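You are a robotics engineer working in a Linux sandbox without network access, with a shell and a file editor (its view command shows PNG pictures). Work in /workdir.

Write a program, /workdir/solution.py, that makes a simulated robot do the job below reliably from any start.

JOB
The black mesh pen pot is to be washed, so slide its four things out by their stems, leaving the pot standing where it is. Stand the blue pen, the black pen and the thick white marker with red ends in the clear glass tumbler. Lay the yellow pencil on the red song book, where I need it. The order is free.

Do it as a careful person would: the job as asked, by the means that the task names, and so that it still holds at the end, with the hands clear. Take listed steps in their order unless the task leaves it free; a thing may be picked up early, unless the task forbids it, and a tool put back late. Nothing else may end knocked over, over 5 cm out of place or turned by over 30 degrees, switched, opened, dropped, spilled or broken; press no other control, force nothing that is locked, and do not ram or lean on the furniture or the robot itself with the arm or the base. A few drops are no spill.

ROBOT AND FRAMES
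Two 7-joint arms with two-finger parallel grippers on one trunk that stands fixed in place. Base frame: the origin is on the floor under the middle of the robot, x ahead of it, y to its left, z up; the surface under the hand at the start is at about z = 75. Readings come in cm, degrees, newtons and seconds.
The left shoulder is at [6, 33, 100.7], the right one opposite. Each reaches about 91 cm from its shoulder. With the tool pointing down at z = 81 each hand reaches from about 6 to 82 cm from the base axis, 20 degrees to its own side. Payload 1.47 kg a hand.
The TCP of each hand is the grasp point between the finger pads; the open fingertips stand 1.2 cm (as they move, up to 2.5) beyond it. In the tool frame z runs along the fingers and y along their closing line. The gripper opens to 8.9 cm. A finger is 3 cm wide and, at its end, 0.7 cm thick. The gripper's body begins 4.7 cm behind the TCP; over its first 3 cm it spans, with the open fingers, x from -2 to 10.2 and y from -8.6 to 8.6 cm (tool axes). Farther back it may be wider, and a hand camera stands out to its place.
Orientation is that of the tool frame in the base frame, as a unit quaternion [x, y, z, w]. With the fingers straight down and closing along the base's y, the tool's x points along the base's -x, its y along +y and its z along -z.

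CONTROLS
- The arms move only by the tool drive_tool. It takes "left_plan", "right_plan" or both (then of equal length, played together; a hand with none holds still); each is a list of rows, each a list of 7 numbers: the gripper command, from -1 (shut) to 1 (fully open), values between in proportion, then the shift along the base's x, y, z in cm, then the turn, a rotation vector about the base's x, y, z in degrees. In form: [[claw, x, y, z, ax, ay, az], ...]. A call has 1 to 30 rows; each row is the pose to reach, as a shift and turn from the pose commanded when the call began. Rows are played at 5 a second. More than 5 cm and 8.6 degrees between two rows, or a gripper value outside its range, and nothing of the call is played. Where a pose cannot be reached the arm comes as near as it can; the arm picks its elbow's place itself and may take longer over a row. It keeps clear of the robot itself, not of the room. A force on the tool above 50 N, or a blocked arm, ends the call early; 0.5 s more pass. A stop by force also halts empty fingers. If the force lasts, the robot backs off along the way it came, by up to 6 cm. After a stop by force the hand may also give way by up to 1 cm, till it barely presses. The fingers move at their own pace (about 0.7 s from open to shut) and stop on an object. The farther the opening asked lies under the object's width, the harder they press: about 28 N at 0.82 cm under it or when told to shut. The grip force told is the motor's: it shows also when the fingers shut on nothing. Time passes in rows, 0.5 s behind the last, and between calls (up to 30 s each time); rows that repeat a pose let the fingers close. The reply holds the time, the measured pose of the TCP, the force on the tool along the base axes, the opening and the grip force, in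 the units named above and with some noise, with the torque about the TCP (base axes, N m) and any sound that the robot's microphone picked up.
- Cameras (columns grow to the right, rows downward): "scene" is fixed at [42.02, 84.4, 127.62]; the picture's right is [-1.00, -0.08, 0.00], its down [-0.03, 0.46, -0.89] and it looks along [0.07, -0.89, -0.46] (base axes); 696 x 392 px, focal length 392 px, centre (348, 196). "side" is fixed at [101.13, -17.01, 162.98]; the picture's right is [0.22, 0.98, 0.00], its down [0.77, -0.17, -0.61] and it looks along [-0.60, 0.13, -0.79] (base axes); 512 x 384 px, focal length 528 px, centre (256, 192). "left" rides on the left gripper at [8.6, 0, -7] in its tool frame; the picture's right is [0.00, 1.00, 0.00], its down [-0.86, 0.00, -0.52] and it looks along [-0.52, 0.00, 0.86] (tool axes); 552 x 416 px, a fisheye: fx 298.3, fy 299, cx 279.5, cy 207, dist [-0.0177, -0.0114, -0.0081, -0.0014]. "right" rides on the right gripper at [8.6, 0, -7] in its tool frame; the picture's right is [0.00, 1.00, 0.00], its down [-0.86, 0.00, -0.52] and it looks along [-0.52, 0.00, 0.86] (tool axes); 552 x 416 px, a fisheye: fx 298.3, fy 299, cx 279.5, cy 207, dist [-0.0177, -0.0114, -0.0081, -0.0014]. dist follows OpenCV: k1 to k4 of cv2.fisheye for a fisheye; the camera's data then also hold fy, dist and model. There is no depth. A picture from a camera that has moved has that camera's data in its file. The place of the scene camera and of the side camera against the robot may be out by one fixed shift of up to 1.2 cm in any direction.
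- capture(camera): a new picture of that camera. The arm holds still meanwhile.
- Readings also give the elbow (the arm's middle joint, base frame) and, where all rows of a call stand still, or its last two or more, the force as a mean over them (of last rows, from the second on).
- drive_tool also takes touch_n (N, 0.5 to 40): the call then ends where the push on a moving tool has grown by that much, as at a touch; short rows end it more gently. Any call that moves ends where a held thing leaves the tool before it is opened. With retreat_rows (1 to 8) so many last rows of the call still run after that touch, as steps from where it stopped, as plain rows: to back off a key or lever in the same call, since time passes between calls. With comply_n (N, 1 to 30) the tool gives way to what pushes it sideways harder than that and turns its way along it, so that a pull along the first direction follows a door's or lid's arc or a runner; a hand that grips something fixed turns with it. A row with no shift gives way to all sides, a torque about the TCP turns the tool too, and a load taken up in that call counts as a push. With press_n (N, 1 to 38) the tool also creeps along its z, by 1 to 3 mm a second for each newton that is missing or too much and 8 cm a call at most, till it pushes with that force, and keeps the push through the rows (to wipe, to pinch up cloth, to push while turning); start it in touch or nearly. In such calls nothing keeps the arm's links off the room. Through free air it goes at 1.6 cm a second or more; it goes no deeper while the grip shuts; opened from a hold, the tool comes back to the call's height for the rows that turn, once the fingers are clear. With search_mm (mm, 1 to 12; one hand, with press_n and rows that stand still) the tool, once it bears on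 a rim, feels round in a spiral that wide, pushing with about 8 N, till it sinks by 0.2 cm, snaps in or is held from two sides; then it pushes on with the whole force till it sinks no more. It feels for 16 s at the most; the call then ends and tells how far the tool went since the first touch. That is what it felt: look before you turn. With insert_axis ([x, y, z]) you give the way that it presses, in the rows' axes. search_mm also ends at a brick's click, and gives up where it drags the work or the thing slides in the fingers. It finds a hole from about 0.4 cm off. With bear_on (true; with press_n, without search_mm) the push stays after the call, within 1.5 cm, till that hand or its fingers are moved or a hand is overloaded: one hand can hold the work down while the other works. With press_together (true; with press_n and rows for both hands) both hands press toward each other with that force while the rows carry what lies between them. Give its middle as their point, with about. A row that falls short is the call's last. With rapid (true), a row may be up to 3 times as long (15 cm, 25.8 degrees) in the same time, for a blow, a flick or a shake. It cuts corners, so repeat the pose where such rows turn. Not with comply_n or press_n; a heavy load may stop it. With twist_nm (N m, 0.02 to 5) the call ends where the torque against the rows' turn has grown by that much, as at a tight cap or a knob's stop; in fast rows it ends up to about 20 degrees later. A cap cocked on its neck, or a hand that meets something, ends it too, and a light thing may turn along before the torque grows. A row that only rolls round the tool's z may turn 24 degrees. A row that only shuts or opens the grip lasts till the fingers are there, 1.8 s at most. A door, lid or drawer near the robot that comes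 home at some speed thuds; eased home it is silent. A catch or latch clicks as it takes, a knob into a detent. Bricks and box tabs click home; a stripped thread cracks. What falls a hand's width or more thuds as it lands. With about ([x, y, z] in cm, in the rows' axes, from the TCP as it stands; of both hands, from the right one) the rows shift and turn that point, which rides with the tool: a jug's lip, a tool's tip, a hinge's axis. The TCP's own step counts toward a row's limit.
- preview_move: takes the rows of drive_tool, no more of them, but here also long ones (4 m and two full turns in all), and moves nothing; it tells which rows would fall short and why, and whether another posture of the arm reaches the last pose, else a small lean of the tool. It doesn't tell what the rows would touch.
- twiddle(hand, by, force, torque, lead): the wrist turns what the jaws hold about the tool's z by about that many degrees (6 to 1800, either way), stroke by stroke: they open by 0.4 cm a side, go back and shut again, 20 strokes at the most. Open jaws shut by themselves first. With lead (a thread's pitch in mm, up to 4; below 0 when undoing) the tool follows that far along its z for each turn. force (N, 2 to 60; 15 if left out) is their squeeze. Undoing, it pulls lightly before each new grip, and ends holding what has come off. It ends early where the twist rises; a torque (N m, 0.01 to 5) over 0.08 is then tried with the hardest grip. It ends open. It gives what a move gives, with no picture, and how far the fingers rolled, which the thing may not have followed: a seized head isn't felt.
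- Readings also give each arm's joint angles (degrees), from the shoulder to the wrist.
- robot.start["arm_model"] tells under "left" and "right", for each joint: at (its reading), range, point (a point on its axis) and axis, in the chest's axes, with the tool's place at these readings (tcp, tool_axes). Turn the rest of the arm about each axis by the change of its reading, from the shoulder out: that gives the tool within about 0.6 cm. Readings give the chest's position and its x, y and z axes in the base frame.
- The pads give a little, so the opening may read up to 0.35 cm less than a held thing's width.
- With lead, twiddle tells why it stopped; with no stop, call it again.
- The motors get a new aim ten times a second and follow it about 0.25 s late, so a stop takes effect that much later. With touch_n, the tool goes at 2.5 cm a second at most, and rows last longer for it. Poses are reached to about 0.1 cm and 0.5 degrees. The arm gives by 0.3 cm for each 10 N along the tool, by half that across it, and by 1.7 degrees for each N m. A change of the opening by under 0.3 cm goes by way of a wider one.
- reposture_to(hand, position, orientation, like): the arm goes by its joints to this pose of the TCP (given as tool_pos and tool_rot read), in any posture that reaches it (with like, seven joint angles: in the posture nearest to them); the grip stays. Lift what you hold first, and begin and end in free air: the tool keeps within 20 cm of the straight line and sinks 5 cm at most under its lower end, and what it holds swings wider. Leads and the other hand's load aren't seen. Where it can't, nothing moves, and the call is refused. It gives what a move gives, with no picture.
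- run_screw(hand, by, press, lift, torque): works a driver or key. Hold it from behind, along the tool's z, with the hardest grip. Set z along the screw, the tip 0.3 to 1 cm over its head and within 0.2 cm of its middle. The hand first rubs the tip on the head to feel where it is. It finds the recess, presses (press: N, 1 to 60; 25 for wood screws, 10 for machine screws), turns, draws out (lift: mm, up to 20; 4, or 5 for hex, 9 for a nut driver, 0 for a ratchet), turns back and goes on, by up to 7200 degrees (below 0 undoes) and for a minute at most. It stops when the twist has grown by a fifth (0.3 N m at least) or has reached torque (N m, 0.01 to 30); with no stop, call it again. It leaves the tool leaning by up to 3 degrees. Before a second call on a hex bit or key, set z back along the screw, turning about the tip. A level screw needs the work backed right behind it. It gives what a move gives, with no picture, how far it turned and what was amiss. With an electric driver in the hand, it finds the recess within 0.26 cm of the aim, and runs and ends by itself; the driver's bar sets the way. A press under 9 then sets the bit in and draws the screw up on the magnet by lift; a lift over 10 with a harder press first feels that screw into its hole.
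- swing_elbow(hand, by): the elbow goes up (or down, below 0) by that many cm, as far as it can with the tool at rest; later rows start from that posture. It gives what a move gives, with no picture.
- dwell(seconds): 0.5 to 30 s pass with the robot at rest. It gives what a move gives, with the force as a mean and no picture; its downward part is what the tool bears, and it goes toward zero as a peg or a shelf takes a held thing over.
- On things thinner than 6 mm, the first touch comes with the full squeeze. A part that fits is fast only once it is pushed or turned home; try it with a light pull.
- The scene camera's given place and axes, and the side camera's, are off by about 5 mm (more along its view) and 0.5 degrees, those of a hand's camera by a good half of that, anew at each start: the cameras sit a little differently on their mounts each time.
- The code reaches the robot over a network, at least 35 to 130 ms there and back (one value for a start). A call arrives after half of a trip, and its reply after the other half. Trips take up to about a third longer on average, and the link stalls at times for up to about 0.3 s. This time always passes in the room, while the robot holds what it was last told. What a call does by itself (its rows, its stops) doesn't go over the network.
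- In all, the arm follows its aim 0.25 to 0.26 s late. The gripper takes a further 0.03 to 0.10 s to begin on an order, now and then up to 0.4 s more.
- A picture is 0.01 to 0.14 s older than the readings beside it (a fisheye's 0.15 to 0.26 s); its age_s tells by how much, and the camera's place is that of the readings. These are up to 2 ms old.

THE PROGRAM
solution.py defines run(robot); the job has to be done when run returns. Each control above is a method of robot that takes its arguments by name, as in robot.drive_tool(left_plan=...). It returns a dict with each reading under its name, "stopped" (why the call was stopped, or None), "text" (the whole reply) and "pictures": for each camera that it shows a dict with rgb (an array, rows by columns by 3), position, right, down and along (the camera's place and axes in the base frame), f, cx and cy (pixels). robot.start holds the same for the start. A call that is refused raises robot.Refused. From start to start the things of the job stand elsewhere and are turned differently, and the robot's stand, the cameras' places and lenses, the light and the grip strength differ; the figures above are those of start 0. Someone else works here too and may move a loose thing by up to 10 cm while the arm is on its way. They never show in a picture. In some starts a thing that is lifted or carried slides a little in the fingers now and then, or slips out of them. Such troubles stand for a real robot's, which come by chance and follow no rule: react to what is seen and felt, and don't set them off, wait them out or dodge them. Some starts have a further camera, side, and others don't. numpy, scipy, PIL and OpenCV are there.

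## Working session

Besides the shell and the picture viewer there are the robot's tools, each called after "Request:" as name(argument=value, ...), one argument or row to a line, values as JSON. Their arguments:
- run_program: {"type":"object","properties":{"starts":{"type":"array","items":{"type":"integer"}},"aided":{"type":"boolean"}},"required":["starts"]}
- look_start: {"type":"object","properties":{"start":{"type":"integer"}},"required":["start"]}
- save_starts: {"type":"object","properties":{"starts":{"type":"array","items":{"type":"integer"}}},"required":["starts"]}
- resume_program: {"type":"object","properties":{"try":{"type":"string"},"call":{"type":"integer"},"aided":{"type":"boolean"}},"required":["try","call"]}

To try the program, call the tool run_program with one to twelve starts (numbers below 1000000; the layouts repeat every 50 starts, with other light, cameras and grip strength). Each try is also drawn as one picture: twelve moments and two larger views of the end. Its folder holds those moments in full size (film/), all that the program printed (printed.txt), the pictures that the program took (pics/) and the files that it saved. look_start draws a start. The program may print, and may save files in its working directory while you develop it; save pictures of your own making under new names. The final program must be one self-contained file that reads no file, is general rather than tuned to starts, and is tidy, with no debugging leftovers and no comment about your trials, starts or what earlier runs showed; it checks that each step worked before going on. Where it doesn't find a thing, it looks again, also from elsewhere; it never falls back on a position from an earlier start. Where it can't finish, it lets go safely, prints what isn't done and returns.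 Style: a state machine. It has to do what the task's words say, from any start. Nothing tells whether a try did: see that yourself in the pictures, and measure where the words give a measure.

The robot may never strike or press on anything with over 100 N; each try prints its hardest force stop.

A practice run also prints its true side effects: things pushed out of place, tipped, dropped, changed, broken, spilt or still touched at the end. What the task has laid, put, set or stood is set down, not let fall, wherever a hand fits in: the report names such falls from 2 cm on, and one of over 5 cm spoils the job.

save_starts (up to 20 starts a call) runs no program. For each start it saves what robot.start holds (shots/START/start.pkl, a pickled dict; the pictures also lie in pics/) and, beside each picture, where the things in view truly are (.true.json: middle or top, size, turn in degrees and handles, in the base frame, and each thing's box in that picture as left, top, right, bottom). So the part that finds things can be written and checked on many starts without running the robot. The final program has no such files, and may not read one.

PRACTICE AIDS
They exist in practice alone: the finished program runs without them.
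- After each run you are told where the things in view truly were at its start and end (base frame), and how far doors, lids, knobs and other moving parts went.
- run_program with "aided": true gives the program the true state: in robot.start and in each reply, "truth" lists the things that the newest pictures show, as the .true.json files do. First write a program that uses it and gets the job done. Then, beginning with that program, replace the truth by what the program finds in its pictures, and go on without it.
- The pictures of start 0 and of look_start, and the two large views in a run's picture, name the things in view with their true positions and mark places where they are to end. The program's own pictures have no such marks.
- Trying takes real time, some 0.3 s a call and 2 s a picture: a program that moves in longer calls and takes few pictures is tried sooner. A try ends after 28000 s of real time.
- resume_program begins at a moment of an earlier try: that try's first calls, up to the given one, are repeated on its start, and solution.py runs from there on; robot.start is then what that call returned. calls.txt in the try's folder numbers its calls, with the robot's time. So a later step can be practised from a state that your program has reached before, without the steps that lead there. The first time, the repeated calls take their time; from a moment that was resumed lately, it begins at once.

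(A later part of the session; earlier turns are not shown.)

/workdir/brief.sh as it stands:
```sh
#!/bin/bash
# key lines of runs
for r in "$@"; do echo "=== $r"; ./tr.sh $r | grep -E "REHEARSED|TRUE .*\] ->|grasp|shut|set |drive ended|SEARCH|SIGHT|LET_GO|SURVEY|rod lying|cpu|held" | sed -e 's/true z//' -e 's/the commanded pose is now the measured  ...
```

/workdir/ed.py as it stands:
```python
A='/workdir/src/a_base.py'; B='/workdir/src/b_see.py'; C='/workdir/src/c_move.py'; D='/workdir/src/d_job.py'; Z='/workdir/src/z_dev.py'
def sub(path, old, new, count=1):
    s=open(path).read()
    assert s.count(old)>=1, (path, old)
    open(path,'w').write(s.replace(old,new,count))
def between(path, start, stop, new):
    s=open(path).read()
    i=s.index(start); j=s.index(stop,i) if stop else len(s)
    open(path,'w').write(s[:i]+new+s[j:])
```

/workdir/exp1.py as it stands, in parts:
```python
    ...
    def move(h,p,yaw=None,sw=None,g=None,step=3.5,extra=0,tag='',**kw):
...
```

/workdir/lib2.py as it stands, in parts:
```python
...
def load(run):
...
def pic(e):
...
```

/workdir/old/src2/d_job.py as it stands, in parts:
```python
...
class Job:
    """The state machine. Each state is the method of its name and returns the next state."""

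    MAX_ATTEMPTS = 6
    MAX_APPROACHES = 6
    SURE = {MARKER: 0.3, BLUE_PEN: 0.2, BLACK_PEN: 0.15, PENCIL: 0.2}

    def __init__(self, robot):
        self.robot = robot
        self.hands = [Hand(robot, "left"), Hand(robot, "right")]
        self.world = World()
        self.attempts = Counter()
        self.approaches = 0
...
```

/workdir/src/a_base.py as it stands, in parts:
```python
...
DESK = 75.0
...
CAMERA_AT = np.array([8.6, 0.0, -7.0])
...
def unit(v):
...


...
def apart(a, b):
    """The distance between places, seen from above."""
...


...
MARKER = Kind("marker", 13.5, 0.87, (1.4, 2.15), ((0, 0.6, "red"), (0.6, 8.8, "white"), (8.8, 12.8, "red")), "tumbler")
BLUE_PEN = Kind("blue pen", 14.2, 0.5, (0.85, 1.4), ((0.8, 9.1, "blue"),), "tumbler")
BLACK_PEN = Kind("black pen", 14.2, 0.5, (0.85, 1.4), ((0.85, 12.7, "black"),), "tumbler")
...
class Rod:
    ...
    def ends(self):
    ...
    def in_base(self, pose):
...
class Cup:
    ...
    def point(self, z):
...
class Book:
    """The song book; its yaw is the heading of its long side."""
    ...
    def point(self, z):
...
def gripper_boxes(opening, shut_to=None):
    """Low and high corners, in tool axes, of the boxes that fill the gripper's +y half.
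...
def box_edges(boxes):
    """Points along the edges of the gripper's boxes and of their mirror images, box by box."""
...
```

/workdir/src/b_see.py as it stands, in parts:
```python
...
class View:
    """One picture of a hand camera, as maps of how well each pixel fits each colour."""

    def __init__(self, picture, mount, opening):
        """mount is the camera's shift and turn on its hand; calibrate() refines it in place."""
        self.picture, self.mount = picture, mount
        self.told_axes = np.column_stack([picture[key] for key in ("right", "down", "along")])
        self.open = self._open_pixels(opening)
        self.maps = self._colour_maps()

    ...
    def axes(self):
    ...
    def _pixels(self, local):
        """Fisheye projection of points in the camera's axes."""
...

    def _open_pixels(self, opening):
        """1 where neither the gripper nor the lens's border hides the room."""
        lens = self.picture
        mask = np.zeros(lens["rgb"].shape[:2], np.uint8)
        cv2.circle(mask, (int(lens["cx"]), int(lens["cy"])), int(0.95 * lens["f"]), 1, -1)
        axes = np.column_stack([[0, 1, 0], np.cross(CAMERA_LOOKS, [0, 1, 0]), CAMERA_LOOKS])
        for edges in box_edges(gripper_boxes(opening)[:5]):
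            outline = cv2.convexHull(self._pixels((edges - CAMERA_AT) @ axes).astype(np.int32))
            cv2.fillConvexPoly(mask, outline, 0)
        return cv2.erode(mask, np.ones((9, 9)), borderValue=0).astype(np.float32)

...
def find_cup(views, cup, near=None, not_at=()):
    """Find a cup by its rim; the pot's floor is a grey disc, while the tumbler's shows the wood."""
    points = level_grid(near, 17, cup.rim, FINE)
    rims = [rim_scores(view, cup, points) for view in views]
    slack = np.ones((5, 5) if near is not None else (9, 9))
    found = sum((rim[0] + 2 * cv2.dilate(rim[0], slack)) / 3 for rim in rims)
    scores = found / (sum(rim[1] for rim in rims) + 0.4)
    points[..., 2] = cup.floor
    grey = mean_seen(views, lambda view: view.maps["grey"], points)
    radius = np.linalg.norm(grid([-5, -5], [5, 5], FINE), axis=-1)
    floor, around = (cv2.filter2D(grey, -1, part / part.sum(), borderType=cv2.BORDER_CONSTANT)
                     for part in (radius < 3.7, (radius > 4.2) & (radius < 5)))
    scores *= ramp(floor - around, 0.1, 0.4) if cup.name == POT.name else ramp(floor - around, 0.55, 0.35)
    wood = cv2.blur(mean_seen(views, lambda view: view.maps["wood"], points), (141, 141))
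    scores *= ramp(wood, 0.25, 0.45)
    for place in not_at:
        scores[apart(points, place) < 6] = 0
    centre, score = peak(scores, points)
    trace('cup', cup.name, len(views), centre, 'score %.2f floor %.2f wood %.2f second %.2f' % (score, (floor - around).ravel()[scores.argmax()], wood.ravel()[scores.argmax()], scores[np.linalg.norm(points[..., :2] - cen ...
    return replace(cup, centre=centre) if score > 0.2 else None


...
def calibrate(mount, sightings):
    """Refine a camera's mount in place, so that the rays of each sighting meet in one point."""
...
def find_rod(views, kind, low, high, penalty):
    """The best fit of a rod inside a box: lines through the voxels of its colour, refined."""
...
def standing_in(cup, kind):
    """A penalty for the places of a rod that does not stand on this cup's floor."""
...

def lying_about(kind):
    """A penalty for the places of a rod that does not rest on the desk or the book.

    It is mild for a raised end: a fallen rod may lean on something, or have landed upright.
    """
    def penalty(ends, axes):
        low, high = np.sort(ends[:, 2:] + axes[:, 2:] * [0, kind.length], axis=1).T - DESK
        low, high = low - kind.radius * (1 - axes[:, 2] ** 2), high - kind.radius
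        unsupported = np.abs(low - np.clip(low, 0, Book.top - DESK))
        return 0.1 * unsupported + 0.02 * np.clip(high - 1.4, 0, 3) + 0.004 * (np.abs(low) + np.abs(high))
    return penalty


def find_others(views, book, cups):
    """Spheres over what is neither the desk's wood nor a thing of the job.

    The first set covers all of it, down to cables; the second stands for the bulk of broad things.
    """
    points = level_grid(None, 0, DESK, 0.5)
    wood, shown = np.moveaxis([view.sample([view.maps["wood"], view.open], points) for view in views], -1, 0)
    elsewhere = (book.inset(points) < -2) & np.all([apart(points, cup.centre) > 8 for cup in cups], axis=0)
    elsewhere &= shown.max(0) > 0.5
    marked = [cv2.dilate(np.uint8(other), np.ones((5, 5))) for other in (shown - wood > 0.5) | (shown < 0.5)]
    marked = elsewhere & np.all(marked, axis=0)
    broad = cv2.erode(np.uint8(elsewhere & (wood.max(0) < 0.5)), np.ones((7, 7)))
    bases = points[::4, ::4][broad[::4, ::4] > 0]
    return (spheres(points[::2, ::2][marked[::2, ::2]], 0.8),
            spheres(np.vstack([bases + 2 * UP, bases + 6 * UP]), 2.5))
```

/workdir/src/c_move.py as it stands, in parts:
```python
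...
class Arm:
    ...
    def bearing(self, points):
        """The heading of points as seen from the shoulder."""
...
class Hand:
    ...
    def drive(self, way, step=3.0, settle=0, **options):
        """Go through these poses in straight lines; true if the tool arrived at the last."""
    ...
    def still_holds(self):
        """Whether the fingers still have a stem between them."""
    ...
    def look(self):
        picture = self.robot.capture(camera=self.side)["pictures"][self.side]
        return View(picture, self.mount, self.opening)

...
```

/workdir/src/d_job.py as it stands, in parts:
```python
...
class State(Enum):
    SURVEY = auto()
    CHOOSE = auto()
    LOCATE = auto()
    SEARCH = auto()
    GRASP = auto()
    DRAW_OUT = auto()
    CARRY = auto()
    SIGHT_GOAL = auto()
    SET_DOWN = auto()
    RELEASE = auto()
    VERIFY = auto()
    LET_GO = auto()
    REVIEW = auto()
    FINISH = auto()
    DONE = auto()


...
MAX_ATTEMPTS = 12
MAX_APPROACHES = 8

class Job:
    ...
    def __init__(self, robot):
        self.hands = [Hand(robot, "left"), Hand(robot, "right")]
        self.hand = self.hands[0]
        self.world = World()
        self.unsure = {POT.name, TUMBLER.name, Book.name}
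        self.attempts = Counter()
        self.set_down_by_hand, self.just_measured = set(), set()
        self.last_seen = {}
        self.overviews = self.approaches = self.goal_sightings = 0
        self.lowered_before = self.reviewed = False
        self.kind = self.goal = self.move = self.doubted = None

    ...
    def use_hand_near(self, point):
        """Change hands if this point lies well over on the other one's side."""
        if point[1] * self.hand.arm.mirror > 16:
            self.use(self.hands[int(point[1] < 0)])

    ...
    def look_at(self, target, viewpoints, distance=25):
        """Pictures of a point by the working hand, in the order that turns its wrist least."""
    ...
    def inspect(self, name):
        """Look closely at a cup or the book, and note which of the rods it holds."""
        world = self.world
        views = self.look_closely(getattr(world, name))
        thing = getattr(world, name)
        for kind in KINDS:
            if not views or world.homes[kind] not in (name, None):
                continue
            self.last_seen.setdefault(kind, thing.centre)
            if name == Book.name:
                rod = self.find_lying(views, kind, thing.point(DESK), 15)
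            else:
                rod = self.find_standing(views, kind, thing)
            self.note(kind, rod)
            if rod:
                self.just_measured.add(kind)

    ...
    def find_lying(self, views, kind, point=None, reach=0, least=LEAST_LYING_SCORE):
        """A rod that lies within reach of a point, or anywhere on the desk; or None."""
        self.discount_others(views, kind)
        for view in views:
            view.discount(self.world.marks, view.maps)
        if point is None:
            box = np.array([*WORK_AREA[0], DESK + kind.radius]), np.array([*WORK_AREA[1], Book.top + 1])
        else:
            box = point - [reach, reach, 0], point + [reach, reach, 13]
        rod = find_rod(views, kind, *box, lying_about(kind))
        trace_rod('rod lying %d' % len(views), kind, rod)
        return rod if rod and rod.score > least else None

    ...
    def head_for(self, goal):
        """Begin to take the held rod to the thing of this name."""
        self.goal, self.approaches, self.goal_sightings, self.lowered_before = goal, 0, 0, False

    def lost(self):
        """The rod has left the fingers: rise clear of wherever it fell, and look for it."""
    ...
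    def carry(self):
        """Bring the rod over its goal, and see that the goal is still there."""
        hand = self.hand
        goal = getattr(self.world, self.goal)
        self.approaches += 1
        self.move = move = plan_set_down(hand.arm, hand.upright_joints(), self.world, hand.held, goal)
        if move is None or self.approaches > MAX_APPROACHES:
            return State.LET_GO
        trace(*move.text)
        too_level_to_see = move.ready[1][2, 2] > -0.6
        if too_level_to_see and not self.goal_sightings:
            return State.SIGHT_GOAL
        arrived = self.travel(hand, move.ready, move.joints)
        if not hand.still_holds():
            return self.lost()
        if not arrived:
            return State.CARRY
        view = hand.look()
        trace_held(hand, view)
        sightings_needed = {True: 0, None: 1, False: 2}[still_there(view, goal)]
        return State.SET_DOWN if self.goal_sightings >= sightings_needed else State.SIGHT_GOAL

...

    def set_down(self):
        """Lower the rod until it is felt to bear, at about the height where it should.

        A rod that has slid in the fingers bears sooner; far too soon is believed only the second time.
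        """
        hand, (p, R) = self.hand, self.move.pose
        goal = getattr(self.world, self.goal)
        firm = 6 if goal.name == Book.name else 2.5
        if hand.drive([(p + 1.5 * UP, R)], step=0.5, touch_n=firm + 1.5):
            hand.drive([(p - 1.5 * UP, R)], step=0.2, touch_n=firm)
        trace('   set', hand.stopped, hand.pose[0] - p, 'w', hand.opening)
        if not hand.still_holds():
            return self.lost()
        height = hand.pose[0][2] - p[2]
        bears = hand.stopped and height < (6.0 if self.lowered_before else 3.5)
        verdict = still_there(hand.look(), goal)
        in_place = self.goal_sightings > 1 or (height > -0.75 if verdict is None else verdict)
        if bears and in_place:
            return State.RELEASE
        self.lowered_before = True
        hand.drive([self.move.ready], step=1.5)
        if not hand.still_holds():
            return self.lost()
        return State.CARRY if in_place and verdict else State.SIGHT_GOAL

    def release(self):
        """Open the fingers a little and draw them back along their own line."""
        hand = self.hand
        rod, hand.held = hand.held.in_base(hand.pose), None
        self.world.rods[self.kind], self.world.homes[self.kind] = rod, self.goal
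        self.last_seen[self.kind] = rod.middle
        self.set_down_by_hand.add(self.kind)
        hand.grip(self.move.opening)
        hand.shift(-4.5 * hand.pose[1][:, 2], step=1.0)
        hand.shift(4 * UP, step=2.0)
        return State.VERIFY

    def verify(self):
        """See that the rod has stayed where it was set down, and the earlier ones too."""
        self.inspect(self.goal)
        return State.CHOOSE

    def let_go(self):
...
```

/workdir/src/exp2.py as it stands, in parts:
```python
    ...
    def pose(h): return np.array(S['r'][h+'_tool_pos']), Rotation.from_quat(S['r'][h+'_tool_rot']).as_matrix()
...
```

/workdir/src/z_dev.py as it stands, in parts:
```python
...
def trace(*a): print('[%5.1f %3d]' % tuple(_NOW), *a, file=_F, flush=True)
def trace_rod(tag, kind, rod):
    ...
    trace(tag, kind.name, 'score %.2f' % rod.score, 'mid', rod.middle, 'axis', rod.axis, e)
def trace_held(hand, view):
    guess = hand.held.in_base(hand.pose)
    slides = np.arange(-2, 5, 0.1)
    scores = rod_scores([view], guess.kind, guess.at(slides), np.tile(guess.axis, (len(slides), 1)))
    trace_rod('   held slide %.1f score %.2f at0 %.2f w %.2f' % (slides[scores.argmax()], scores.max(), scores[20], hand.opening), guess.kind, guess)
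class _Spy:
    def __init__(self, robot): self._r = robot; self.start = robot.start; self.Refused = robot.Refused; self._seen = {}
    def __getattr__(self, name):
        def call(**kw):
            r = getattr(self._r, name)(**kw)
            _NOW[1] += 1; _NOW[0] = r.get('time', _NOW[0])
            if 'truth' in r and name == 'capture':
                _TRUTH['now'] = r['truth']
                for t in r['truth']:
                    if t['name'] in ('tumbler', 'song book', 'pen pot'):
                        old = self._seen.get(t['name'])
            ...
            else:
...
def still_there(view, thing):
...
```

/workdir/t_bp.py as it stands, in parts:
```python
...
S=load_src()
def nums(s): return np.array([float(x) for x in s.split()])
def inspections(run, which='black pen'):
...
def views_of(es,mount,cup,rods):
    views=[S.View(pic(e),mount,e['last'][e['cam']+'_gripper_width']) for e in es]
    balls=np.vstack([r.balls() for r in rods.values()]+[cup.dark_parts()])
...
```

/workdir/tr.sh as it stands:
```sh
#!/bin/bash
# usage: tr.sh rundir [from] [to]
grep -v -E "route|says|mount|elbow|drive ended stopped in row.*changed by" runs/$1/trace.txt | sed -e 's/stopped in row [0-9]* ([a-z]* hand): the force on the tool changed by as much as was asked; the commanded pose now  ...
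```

View /workdir/v/s50.png

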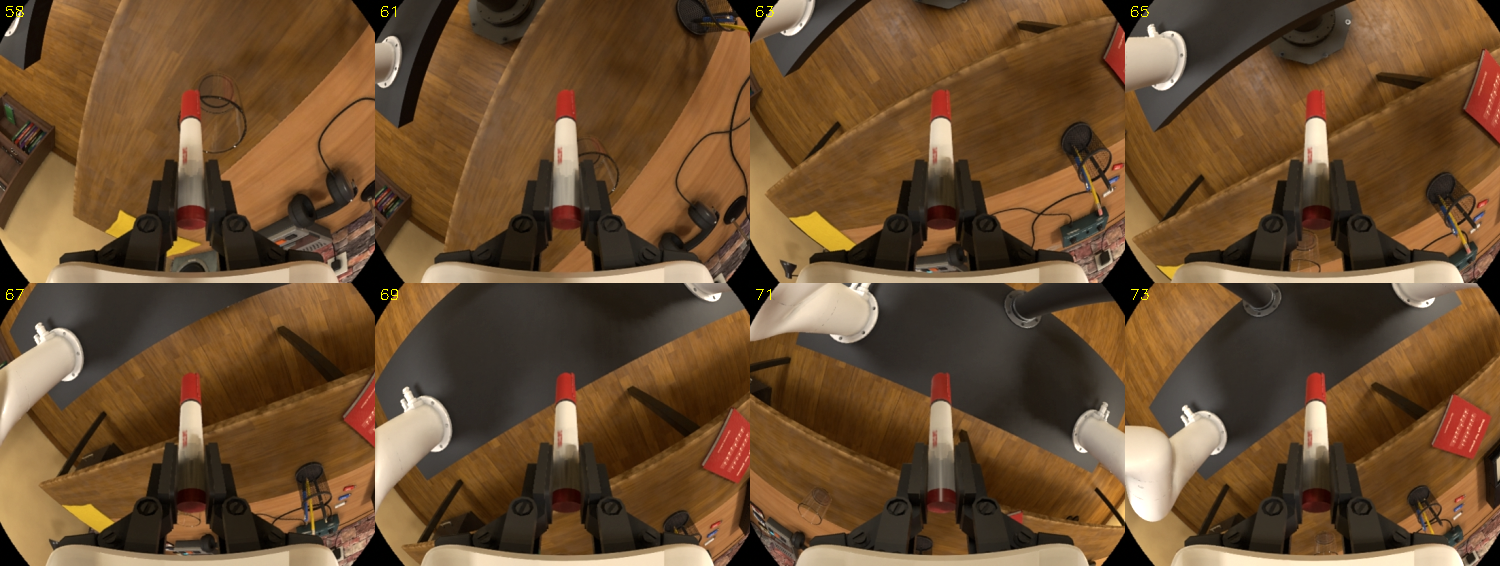

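View /workdir/v/s56.png

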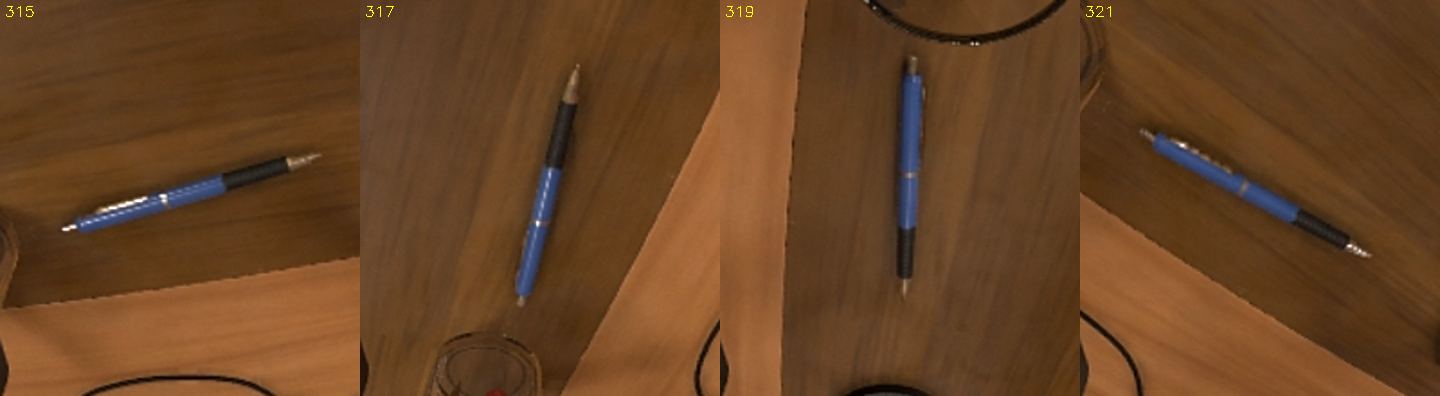

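```bash
cd /workdir && python3 - <<'EOF'
from ed import *
sub(A,'((0.8, 9.1, "blue"),)','((0.8, 9.1, "blue"), (9.1, 12.7, "black"))')
sub(B,'''    def __init__(self, picture, mount, opening):
        """mount is the camera's shift and turn on its hand; calibrate() refines it in place."""''','''    def __init__(self, picture, mount, opening, held):
        """mount is the camera's shift and turn on its hand; calibrate() refines it in place."""''')
sub(B,'self.open = self._open_pixels(opening)','self.open = self._open_pixels(opening, held)')
sub(B,'''    def _open_pixels(self, opening):
        """1 where neither the gripper nor the lens's border hides the room."""''','''    def _open_pixels(self, opening, held):
        """1 where neither the gripper, a held rod nor the lens's border hides the room."""''')
sub(B,'''        for edges in box_edges(gripper_boxes(opening)[:5]):
            outline = cv2.convexHull(self._pixels((edges - CAMERA_AT) @ axes).astype(np.int32))
''','''        parts = list(box_edges(gripper_boxes(opening)[:5]))
        if held is not None:
            parts.append(np.vstack([held.ends + [0, side * held.kind.radius, 0] for side in (-1, 1)]))
        for part in parts:
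            outline = cv2.convexHull(self._pixels((part - CAMERA_AT) @ axes).astype(np.int32))
''')
sub(C,'return View(picture, self.mount, self.opening)','return View(picture, self.mount, self.opening, self.held)')
sub(B,'''    for place in not_at:
        scores[apart(points, place) < 6] = 0
''','''    for place in not_at:
        scores[apart(points, place) < 6] = 0
    if near is not None:
        scores[apart(points, near) > 12] = 0
''')
between(B,'def lying_about(kind):','def find_others(','''def lying_about(kind, book):
    """A penalty for the places of a rod that does not rest on the desk or the book.

    It is mild for a raised end: a fallen rod may lean on something, or have landed upright.
    """
    def penalty(ends, axes):
        points = ends[:, None] + np.linspace(0, kind.length, 7)[:, None] * axes[:, None]
        underside, inset = points[..., 2] - kind.radius * (1 - axes[:, 2:] ** 2), book.inset(points)
        sunk = (np.where(inset > 1, Book.top, DESK) - underside).max(1)
        afloat = (underside - np.where(inset > -1, Book.top, DESK)).min(1)
        astray = np.maximum(sunk, 0) + np.maximum(afloat, 0)
        raised = underside.max(1) - underside.min(1)
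        return np.interp(astray, (0, 0.4, 1.8, 12), (0, 0.06, 0.07, 1.1)) + 0.015 * np.minimum(raised, 5)
    return penalty


''')
sub(D,'lying_about(kind))','lying_about(kind, self.world.book))')
sub(D,'    SIGHT_GOAL = auto()\n','    SIGHT_GOAL = auto()\n    FIND_GOAL = auto()\n')
sub(D,'''        """Change hands if this point lies well over on the other one's side."""
        if point[1] * self.hand.arm.mirror > 16:''','''        """Change an empty hand for the other if this point lies well over on that one's side."""
        if self.hand.held is None and point[1] * self.hand.arm.mirror > 16:''')
sub(D,'''            if not views or world.homes[kind] not in (name, None):
                continue''','''            in_hand = kind is self.kind and self.hand.still_holds()
            if not views or in_hand or world.homes[kind] not in (name, None):
                continue''')
between(D,'        view = hand.look()\n        trace_held','    def set_down(','''        verdict = still_there(hand.look(), goal)
        trace_held(hand)
        if verdict is None:
            return State.SET_DOWN if self.goal_sighted else State.SIGHT_GOAL
        return State.SET_DOWN if verdict or self.goal_found else State.FIND_GOAL

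    def sight_goal(self):
        """Turn the camera on the goal, with the rod in hand, to see that it is still there."""
        hand, goal = self.hand, getattr(self.world, self.goal)
        target, closing = goal.point(DESK + 5), hand.pose[1][:, 1]
        facing = np.degrees(np.arctan2(-closing[0], closing[1]))
        swing = (hand.arm.mirror * (facing - hand.arm.bearing(target)) + 180) % 360 - 180
        views = self.look_at(target, [(np.copysign(np.clip(abs(swing), 30, 150), swing), 70)], 30)
        if not hand.still_holds():
            return self.lost()
        self.goal_sighted = any(still_there(view, goal) for view in views)
        return State.CARRY if self.goal_sighted else State.FIND_GOAL

    def find_goal(self):
        """The goal is not seen where it was: measure it anew from all round."""
        self.inspect(self.goal)
        if not self.hand.still_holds():
            return self.lost()
        self.goal_sighted = self.goal_found = self.goal not in self.unsure
        return State.CARRY if self.goal_found else State.LET_GO

''')
sub(D,'if too_level_to_see and not self.goal_sightings:','if too_level_to_see and not self.goal_sighted:')
between(D,'        in_place = self.goal_sightings > 1','    def release(','''        in_place = verdict or (height > -0.7 and (verdict is None or self.goal_found))
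        if bears and in_place:
            return State.RELEASE
        self.lowered_before = True
        hand.drive([self.move.ready], step=1.5)
        if not hand.still_holds():
            return self.lost()
        return State.CARRY if verdict else State.FIND_GOAL

''')
sub(D,'''        self.goal, self.approaches, self.goal_sightings, self.lowered_before = goal, 0, 0, False
''','''        self.goal, self.approaches = goal, 0
        self.goal_sighted = self.goal_found = self.lowered_before = False
''')
sub(D,'''        self.overviews = self.approaches = self.goal_sightings = 0
        self.lowered_before = self.reviewed = False''','''        self.overviews = self.approaches = 0
        self.goal_sighted = self.goal_found = self.lowered_before = self.reviewed = False''')
sub(D,'MAX_APPROACHES = 8','MAX_APPROACHES = 6')
between(Z,'def trace_held(','class _Spy','''def trace_held(hand):
    guess = hand.held.in_base(hand.pose)
    trace_rod('   held slide w %.2f' % hand.opening, guess.kind, guess)
''')
sub('t_bp.py',"e['last'][e['cam']+'_gripper_width'])","e['last'][e['cam']+'_gripper_width'],None)")
EOF
grep -n "goal_sightings" src/*.py
cat > t_ly2.py <<'EOF'
from t_bp import *
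def lying(run):
    L=load(run); idx={e['call']:i for i,e in enumerate(L)}; mounts={'left':np.zeros(6),'right':np.zeros(6)}; book=None
    for l in open(f'runs/{run}/trace.txt'):
        m=re.match(r'\[.*?\]\s+mount (\w+) (\d) \[(.*?)\]',l)
        if m: mounts[m[1]]=nums(m[3])
        m=re.match(r'\[.*?\] book 4 Book\(centre=array\(\[(.*?),(.*?)\]\), yaw=(\d+)',l)
        if m: book=S.Book(np.array([float(m[1]),float(m[2])]),int(m[3]))
        m=re.match(r'\[\s*[\d.]+\s+(\d+)\] rod lying 4 (.*?) score (\S+) mid \[(.*?)\] axis \[(.*?)\] ERR \[(.*?)\]',l)
        if m and float(m[3])>0.12:
            i=idx[int(m[1])]; es=L[i-3:i+1]; kind=[k for k in S.KINDS if k.name==m[2]][0]
            yield int(m[1]),es,mounts[es[0]['cam']],book,kind,nums(m[4]),nums(m[5]),nums(m[6]),float(m[3])
for run in sys.argv[1:]:
    for call,es,mount,book,kind,mid,ax,err,score in lying(run):
        views=[S.View(pic(e),mount,e['last'][e['cam']+'_gripper_width'],None) for e in es]
        pt=np.array([mid[0]+2,mid[1]-3,75]); rod=S.find_rod(views,kind,pt-[16,16,0],pt+[16,16,13],S.lying_about(kind,book))
        side=S.unit(np.cross(ax,S.UP)); e2=rod.middle-(mid-err); f=lambda e:'along %5.2f side %5.2f z %5.2f'%(e@ax,e@side,e[2])
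        print(run,call,es[0]['cam'][0],kind.name[:5],'old %.2f'%score,f(err),'| new %.2f'%rod.score,f(e2),'dz %.2f'%rod.axis[2],flush=True)
EOF
(python3 t_ly2.py 012_start56 012_start58 011_start17 011_start19 > o1.txt & python3 t_ly2.py 012_start51 012_start55 009_start7 010_start9 011_start15 > o2.txt; wait); cat o1.txt o2.txt
```

```text
012_start56 139 r blue  old 0.70 along -0.01 side -0.07 z  0.00 | new 0.68 along -0.03 side -0.03 z -0.04 dz -0.01
012_start56 198 l penci old 0.36 along -0.58 side  0.25 z -0.35 | new 0.36 along -0.31 side  0.11 z -0.02 dz 0.00
012_start56 276 r blue  old 0.72 along  0.05 side -0.04 z -0.10 | new 0.69 along  0.01 side -0.03 z -0.10 dz -0.00
012_start56 287 l penci old 0.35 along  0.20 side -0.28 z -0.40 | new 0.35 along  0.07 side -0.12 z -0.00 dz 0.00
012_start56 297 r blue  old 0.71 along  0.06 side -0.03 z  0.08 | new 0.69 along -0.01 side -0.02 z  0.02 dz -0.02
012_start56 308 l penci old 0.35 along  0.32 side -0.18 z -0.32 | new 0.35 along  0.40 side -0.07 z -0.02 dz -0.00
012_start56 321 r blue  old 0.73 along  4.24 side  0.05 z  0.07 | new 0.70 along  0.06 side  0.02 z -0.04 dz -0.01
012_start56 332 l penci old 0.35 along -0.52 side  0.27 z -0.40 | new 0.34 along -0.31 side  0.13 z -0.02 dz 0.00
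012_start56 341 l penci old 0.34 along  0.22 side -0.26 z -0.39 | new 0.33 along  0.30 side -0.12 z -0.02 dz -0.00
012_start58 135 r blue  old 0.69 along -0.12 side  0.04 z  0.00 | new 0.65 along -0.12 side  0.03 z -0.04 dz -0.01
012_start58 202 l penci old 0.40 along -0.63 side -0.01 z -0.02 | new 0.40 along -0.23 side -0.02 z -0.02 dz 0.00
012_start58 229 l penci old 0.41 along  0.26 side  0.14 z -0.09 | new 0.43 along  0.71 side  0.10 z  0.06 dz -0.01
012_start58 287 l penci old 0.49 along  0.40 side  0.06 z -0.22 | new 0.48 along  0.40 side -0.01 z -0.03 dz -0.00
011_start17 105 r blue  old 0.74 along -0.01 side -0.04 z  0.03 | new 0.71 along -0.05 side -0.01 z  0.00 dz -0.00
011_start17 189 l penci old 0.40 along -0.74 side  0.02 z -0.08 | new 0.41 along -0.72 side  0.04 z -0.02 dz 0.00
011_start17 241 l penci old 0.41 along  0.36 side -0.01 z -0.12 | new 0.42 along  0.76 side -0.04 z -0.02 dz 0.00
011_start19 154 l penci old 0.22 along  0.30 side  0.02 z -0.20 | new 0.21 along  0.16 side  0.02 z -0.08 dz -0.00
011_start19 206 l penci old 0.22 along -0.57 side -0.01 z -0.22 | new 0.21 along -0.57 side -0.02 z -0.07 dz -0.00
012_start51 148 r blue  old 0.63 along  3.99 side -0.09 z  0.09 | new 0.62 along  0.19 side -0.17 z -0.07 dz -0.00
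012_start51 175 r blue  old 0.68 along -0.23 side  0.05 z  0.06 | new 0.66 along -0.22 side  0.10 z -0.04 dz -0.01
012_start51 248 l penci old 0.44 along  0.45 side -0.04 z -0.08 | new 0.45 along  0.43 side -0.05 z -0.02 dz 0.00
012_start51 320 r blue  old 0.69 along -0.18 side  0.08 z  0.03 | new 0.68 along -0.20 side  0.10 z -0.03 dz -0.01
012_start51 336 r blue  old 0.73 along -0.18 side  0.13 z  0.11 | new 0.71 along -0.16 side  0.16 z  0.01 dz -0.00
012_start51 372 l penci old 0.44 along -0.88 side  0.05 z -0.08 | new 0.45 along -0.90 side  0.07 z -0.02 dz 0.00
012_start55 196 l penci old 0.38 along -0.71 side -0.16 z -0.15 | new 0.39 along -0.27 side -0.11 z -0.02 dz -0.00
012_start55 251 l penci old 0.35 along -0.69 side -0.13 z -0.10 | new 0.36 along -0.32 side -0.11 z -0.02 dz 0.00
009_start7 80 r marke old 0.30 along  3.75 side  0.01 z  3.75 | new 0.57 along  0.05 side  0.04 z  0.05 dz -1.00
009_start7 125 r marke old 0.59 along  0.62 side -0.10 z  0.07 | new 0.59 along  0.61 side -0.11 z  0.02 dz 0.01
009_start7 190 r blue  old 0.45 along  0.67 side -0.07 z  0.04 | new 0.49 along  0.17 side -0.08 z -0.07 dz 0.00
009_start7 263 l penci old 0.53 along  0.38 side  0.03 z -0.01 | new 0.54 along  0.78 side  0.03 z -0.02 dz 0.00
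009_start7 308 r black old 0.34 along -0.08 side  0.10 z  0.10 | new 0.34 along -0.12 side  0.10 z  0.10 dz -0.00
009_start7 323 r black old 0.23 along  0.41 side  0.14 z -0.10 | new 0.23 along -0.14 side  0.13 z -0.10 dz -0.00
009_start7 340 r black old 0.26 along  0.46 side  0.05 z -0.09 | new 0.24 along  0.46 side  0.05 z -0.10 dz 0.00
009_start7 357 r black old 0.33 along  0.11 side  0.01 z  0.10 | new 0.32 along  0.40 side  0.01 z  0.09 dz -0.00
009_start7 388 r black old 0.33 along  0.35 side -0.13 z  0.00 | new 0.32 along -0.26 side -0.13 z  0.00 dz 0.00
009_start7 431 l penci old 0.54 along -0.77 side -0.05 z -0.05 | new 0.55 along -0.36 side -0.05 z -0.02 dz -0.00
010_start9 181 l penci old 0.51 along  0.30 side  0.05 z -0.07 | new 0.52 along  0.71 side  0.04 z -0.02 dz -0.00
010_start9 283 l penci old 0.55 along -0.74 side -0.04 z -0.14 | new 0.55 along -0.37 side -0.03 z -0.02 dz 0.00
010_start9 304 l penci old 0.39 along  0.32 side  0.03 z -0.07 | new 0.40 along  0.32 side  0.03 z -0.02 dz 0.00
011_start15 166 l penci old 0.34 along  0.35 side -0.04 z -0.14 | new 0.34 along  0.69 side -0.07 z -0.02 dz 0.00
011_start15 218 l penci old 0.33 along  0.37 side -0.04 z -0.04 | new 0.34 along  0.37 side -0.04 z -0.02 dz -0.00
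```

```bash
cd /workdir && cat > t_blue.py <<'EOF'
from t_bp import *
for run in sys.argv[1:]:
    for call,es,mount,cup,rods,rod in inspections(run,'blue pen'):
        if rod.score<0.06: continue
        c=[t for e in es[-2:] for t in e['truth'] if t['name']=='pen']
        t=min(c,key=lambda t:np.linalg.norm(t['centre']-rod.middle))
        views=[S.View(pic(e),mount,e['last'][e['cam']+'_gripper_width'],None) for e in es]
        new=S.find_rod(views,S.BLUE_PEN,cup.point(75)-[9,9,0],cup.point(94)+[9,9,0],S.standing_in(cup,S.BLUE_PEN))
        print(run,call,cup.name[:3],'old %.2f'%rod.score,rod.middle-t['centre'],'new %.2f'%new.score,new.middle-t['centre'],'head moved %.2f foot %.2f'%(np.linalg.norm(new.head-rod.head),np.linalg.norm(new.foot-rod.foot)),flush=True)
EOF
(python3 t_blue.py 011_start16 011_start17 011_start19 > o1.txt & python3 t_blue.py 012_start51 011_start11 010_start8 > o2.txt; wait); cat o1.txt o2.txt; ./brief.sh 012_start51 | cut -c1-130 | sed -n 5,60p | grep -v held
```

```text
011_start16 48 pot old 0.42 [-0.05 -0.01  0.27] new 0.24 [-0.04 -0.02  0.31] head moved 0.04 foot 0.06
011_start16 86 pot old 0.43 [-0.05 -0.01  0.24] new 0.29 [-0.04  0.01  0.26] head moved 0.03 foot 0.04
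011_start16 113 tum old 0.44 [-0.08  0.02  0.26] new 0.39 [-0.07  0.01  0.3 ] head moved 0.05 foot 0.04
011_start16 190 tum old 0.44 [-0.08  0.03  0.28] new 0.37 [-0.06 -0.    0.37] head moved 0.12 foot 0.15
011_start17 51 pot old 0.39 [-0.08 -0.01  0.19] new 0.23 [-0.09 -0.02  0.27] head moved 0.18 foot 0.19
011_start17 89 pot old 0.39 [-0.03 -0.03  0.19] new 0.26 [-0.04 -0.04  0.21] head moved 0.03 foot 0.04
011_start17 133 tum old 0.35 [-0.07 -0.09  0.39] new 0.32 [-0.11 -0.1   0.64] head moved 0.26 foot 0.26
011_start17 231 tum old 0.34 [-0.1  -0.08  0.36] new 0.28 [-0.12 -0.1   0.55] head moved 0.20 foot 0.20
011_start19 51 pot old 0.40 [-0.08  0.02  0.24] new 0.23 [-0.11  0.04  0.26] head moved 0.05 foot 0.11
011_start19 89 pot old 0.41 [-0.05  0.03  0.23] new 0.28 [-0.06  0.02  0.26] head moved 0.05 foot 0.04
011_start19 117 tum old 0.32 [-0.05 -0.08  0.26] new 0.31 [-0.08 -0.06  0.52] head moved 0.26 foot 0.27
011_start19 195 tum old 0.27 [-0.04 -0.08  0.34] new 0.24 [-0.11 -0.03  0.58] head moved 0.27 foot 0.30
012_start51 50 pot old 0.42 [ 0.05 -0.1   0.25] new 0.24 [ 0.07 -0.1   0.3 ] head moved 0.07 foot 0.10
012_start51 64 pot old 0.36 [ 0.04 -0.14  0.13] new 0.23 [ 0.06 -0.13  0.15] head moved 0.07 foot 0.09
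012_start51 104 pot old 0.42 [ 0.04 -0.06  0.29] new 0.28 [ 0.03 -0.06  0.29] head moved 0.01 foot 0.02
012_start51 130 pot old 0.41 [ 0.06 -0.06  0.21] new 0.27 [ 0.04 -0.05  0.25] head moved 0.05 foot 0.04
012_start51 167 tum old 0.33 [ 0.1   0.12 -0.2 ] new 0.31 [-0.05 -0.52 -0.2 ] head moved 0.66 foot 0.66
012_start51 363 tum old 0.15 [ 0.08 -0.16  0.06] new 0.27 [ 0.13 -0.19 -0.13] head moved 0.21 foot 0.20
011_start11 49 pot old 0.38 [0.23 0.04 0.22] new 0.22 [0.21 0.06 0.2 ] head moved 0.07 foot 0.12
011_start11 88 pot old 0.40 [0.16 0.05 0.15] new 0.25 [0.17 0.03 0.16] head moved 0.08 foot 0.04
011_start11 114 tum old 0.39 [ 0.14 -0.1   0.15] new 0.36 [ 0.17 -0.11  0.23] head moved 0.08 foot 0.10
011_start11 192 tum old 0.40 [ 0.13 -0.09  0.22] new 0.35 [ 0.12 -0.1   0.27] head moved 0.06 foot 0.06
010_start8 49 pot old 0.42 [0.09 0.08 0.3 ] new 0.25 [0.13 0.08 0.34] head moved 0.06 foot 0.12
010_start8 87 pot old 0.42 [0.12 0.09 0.26] new 0.27 [0.13 0.09 0.28] head moved 0.03 foot 0.03
010_start8 112 tum old 0.41 [ 0.1  -0.01  0.25] new 0.37 [ 0.13 -0.04  0.32] head moved 0.11 foot 0.15
010_start8 191 tum old 0.43 [0.11 0.   0.2 ] new 0.39 [ 0.12 -0.01  0.25] head moved 0.07 foot 0.07
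[111.1 64] grasp marker right roll 75 slant 0 dist 2.0 across -0.6 hold 2.50 room 0.60
[132.9 70] shut 1.68 [0.01 0.04 0.04]
[148.6 75] set TOUCH [-0.09 0.08 0.49] w 1.68
[191.3 104] REHEARSED MISBELIEF pot [59.92 -0.05] -> [50.52 2.44] blind 0
[191.3 104] grasp blue pen right roll 255 slant 12 dist 2.0 across 0.6 hold 2.48 room 1.00
[238.6 130] grasp blue pen right roll 90 slant 12 dist 2.0 across -0.6 hold 2.48 room 1.00
[260.1 136] shut 1.0 [-0.05 -0.03 0.04]
[267.4 138] REHEARSED DROP [ 59.65 -25.33 105.2 ]
[270.5 140] ## SEARCH blue pen
[284.8 148] rod lying 4 blue pen score 0.63 mid [ 58.29 -39.13 75.69] axis [-0.2 -0.98 -0.02] ERR [-0.71 -3.93 0.09] [74.8, 76.4] 
[284.8 148] grasp blue pen right roll 180 slant 47 dist 3.2 across 0.0 hold 0.61 room 1.00
[296.9 153] shut 1.0 [-0.01 -0.05 -0.03]
[301.1 155] ## SEARCH blue pen
[334.7 175] rod lying 4 blue pen score 0.68 mid [ 59.19 -34.83 75.66] axis [ 0.26 0.97 -0.02] ERR [-0.01 -0.23 0.06] [74.8, 76.3] 
[365.9 190] REHEARSED MISBELIEF pot [59.85 0.1 ] -> [62.59 7.25] blind 0
[365.9 190] grasp pencil left roll 225 slant 55 dist 2.5 across 0.5 hold 2.53 room 1.00
[408.4 219] grasp pencil left roll 225 slant 55 dist 2.5 across 0.5 hold 2.53 room 1.00
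[418.8 223] shut 0.74 [-0.01 0.02 0.05]
[422.1 224] REHEARSED MISBELIEF book [51. 31.] -> [47.28 32.4 ] blind 1
[435.0 228] set TOUCH [-0.01 -0.08 -0.02] w 0.74
[437.7 230] ## SIGHT_GOAL pencil
[450.5 236] set TOUCH [ 0.07 0.01 -0.04] w 0.74
[470.8 248] rod lying 4 pencil score 0.44 mid [50.7 31.54 76.72] axis [-0.59 0.81 0.01] ERR [-0.3 0.34 -0.08] [76.4, 77.2] yaw 126
[495.1 263] grasp black pen right roll 225 slant 24 dist 2.0 across 0.6 hold 2.40 room 1.00
[516.5 269] shut 1.22 [ 0.02 -0. 0.03]
[519.1 270] ## SEARCH black pen
[536.0 282] grasp black pen right roll 180 slant 24 dist 0.8 across 0.0 hold 1.40 room 0.86
[551.4 286] shut 1.2 [-0.1 0.03 0. ]
[554.9 287] REHEARSED MISBELIEF tumbler [ 61.69 -42.34] -> [ 62.48 -45.86] blind 0
[559.4 289] ## SIGHT_GOAL black pen
[573.1 295] set TOUCH [ 0.06 -0.02 0.48] w 1.2
[613.6 320] rod lying 4 blue pen score 0.69 mid [ 59.23 -34.8 75.63] axis [ 0.27 0.96 -0.02] ERR [ 0.03 -0.2 0.03] [74.8, 76.3] ya
[613.6 320] grasp blue pen right roll 180 slant 36 dist 4.8 across 0.0 hold 0.28 room 1.00
[629.9 325] shut 0.92 [-0.06 -0.03 0.01]
[634.3 327] ## SEARCH blue pen
[651.1 336] rod lying 4 blue pen score 0.73 mid [ 59.08 -34.11 75.61] axis [ 0.27 0.96 -0.01] ERR [ 0.08 -0.21 0.11] [75.0, 76.0] 
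[651.1 336] grasp blue pen right roll 180 slant 36 dist 4.8 across 0.0 hold 0.28 room 1.00
[667.3 341] shut 0.91 [ 0.01 -0.01 -0.05]
[681.9 346] set TOUCH [0.03 0.04 0.19] w 0.91
[725.7 372] rod lying 4 pencil score 0.44 mid [50.44 31.88 76.72] axis [ 0.59 -0.81 -0.01] ERR [-0.56 0.68 -0.08] [76.4, 77.2] yaw
[736.4 374] cpu 54.517903869
```

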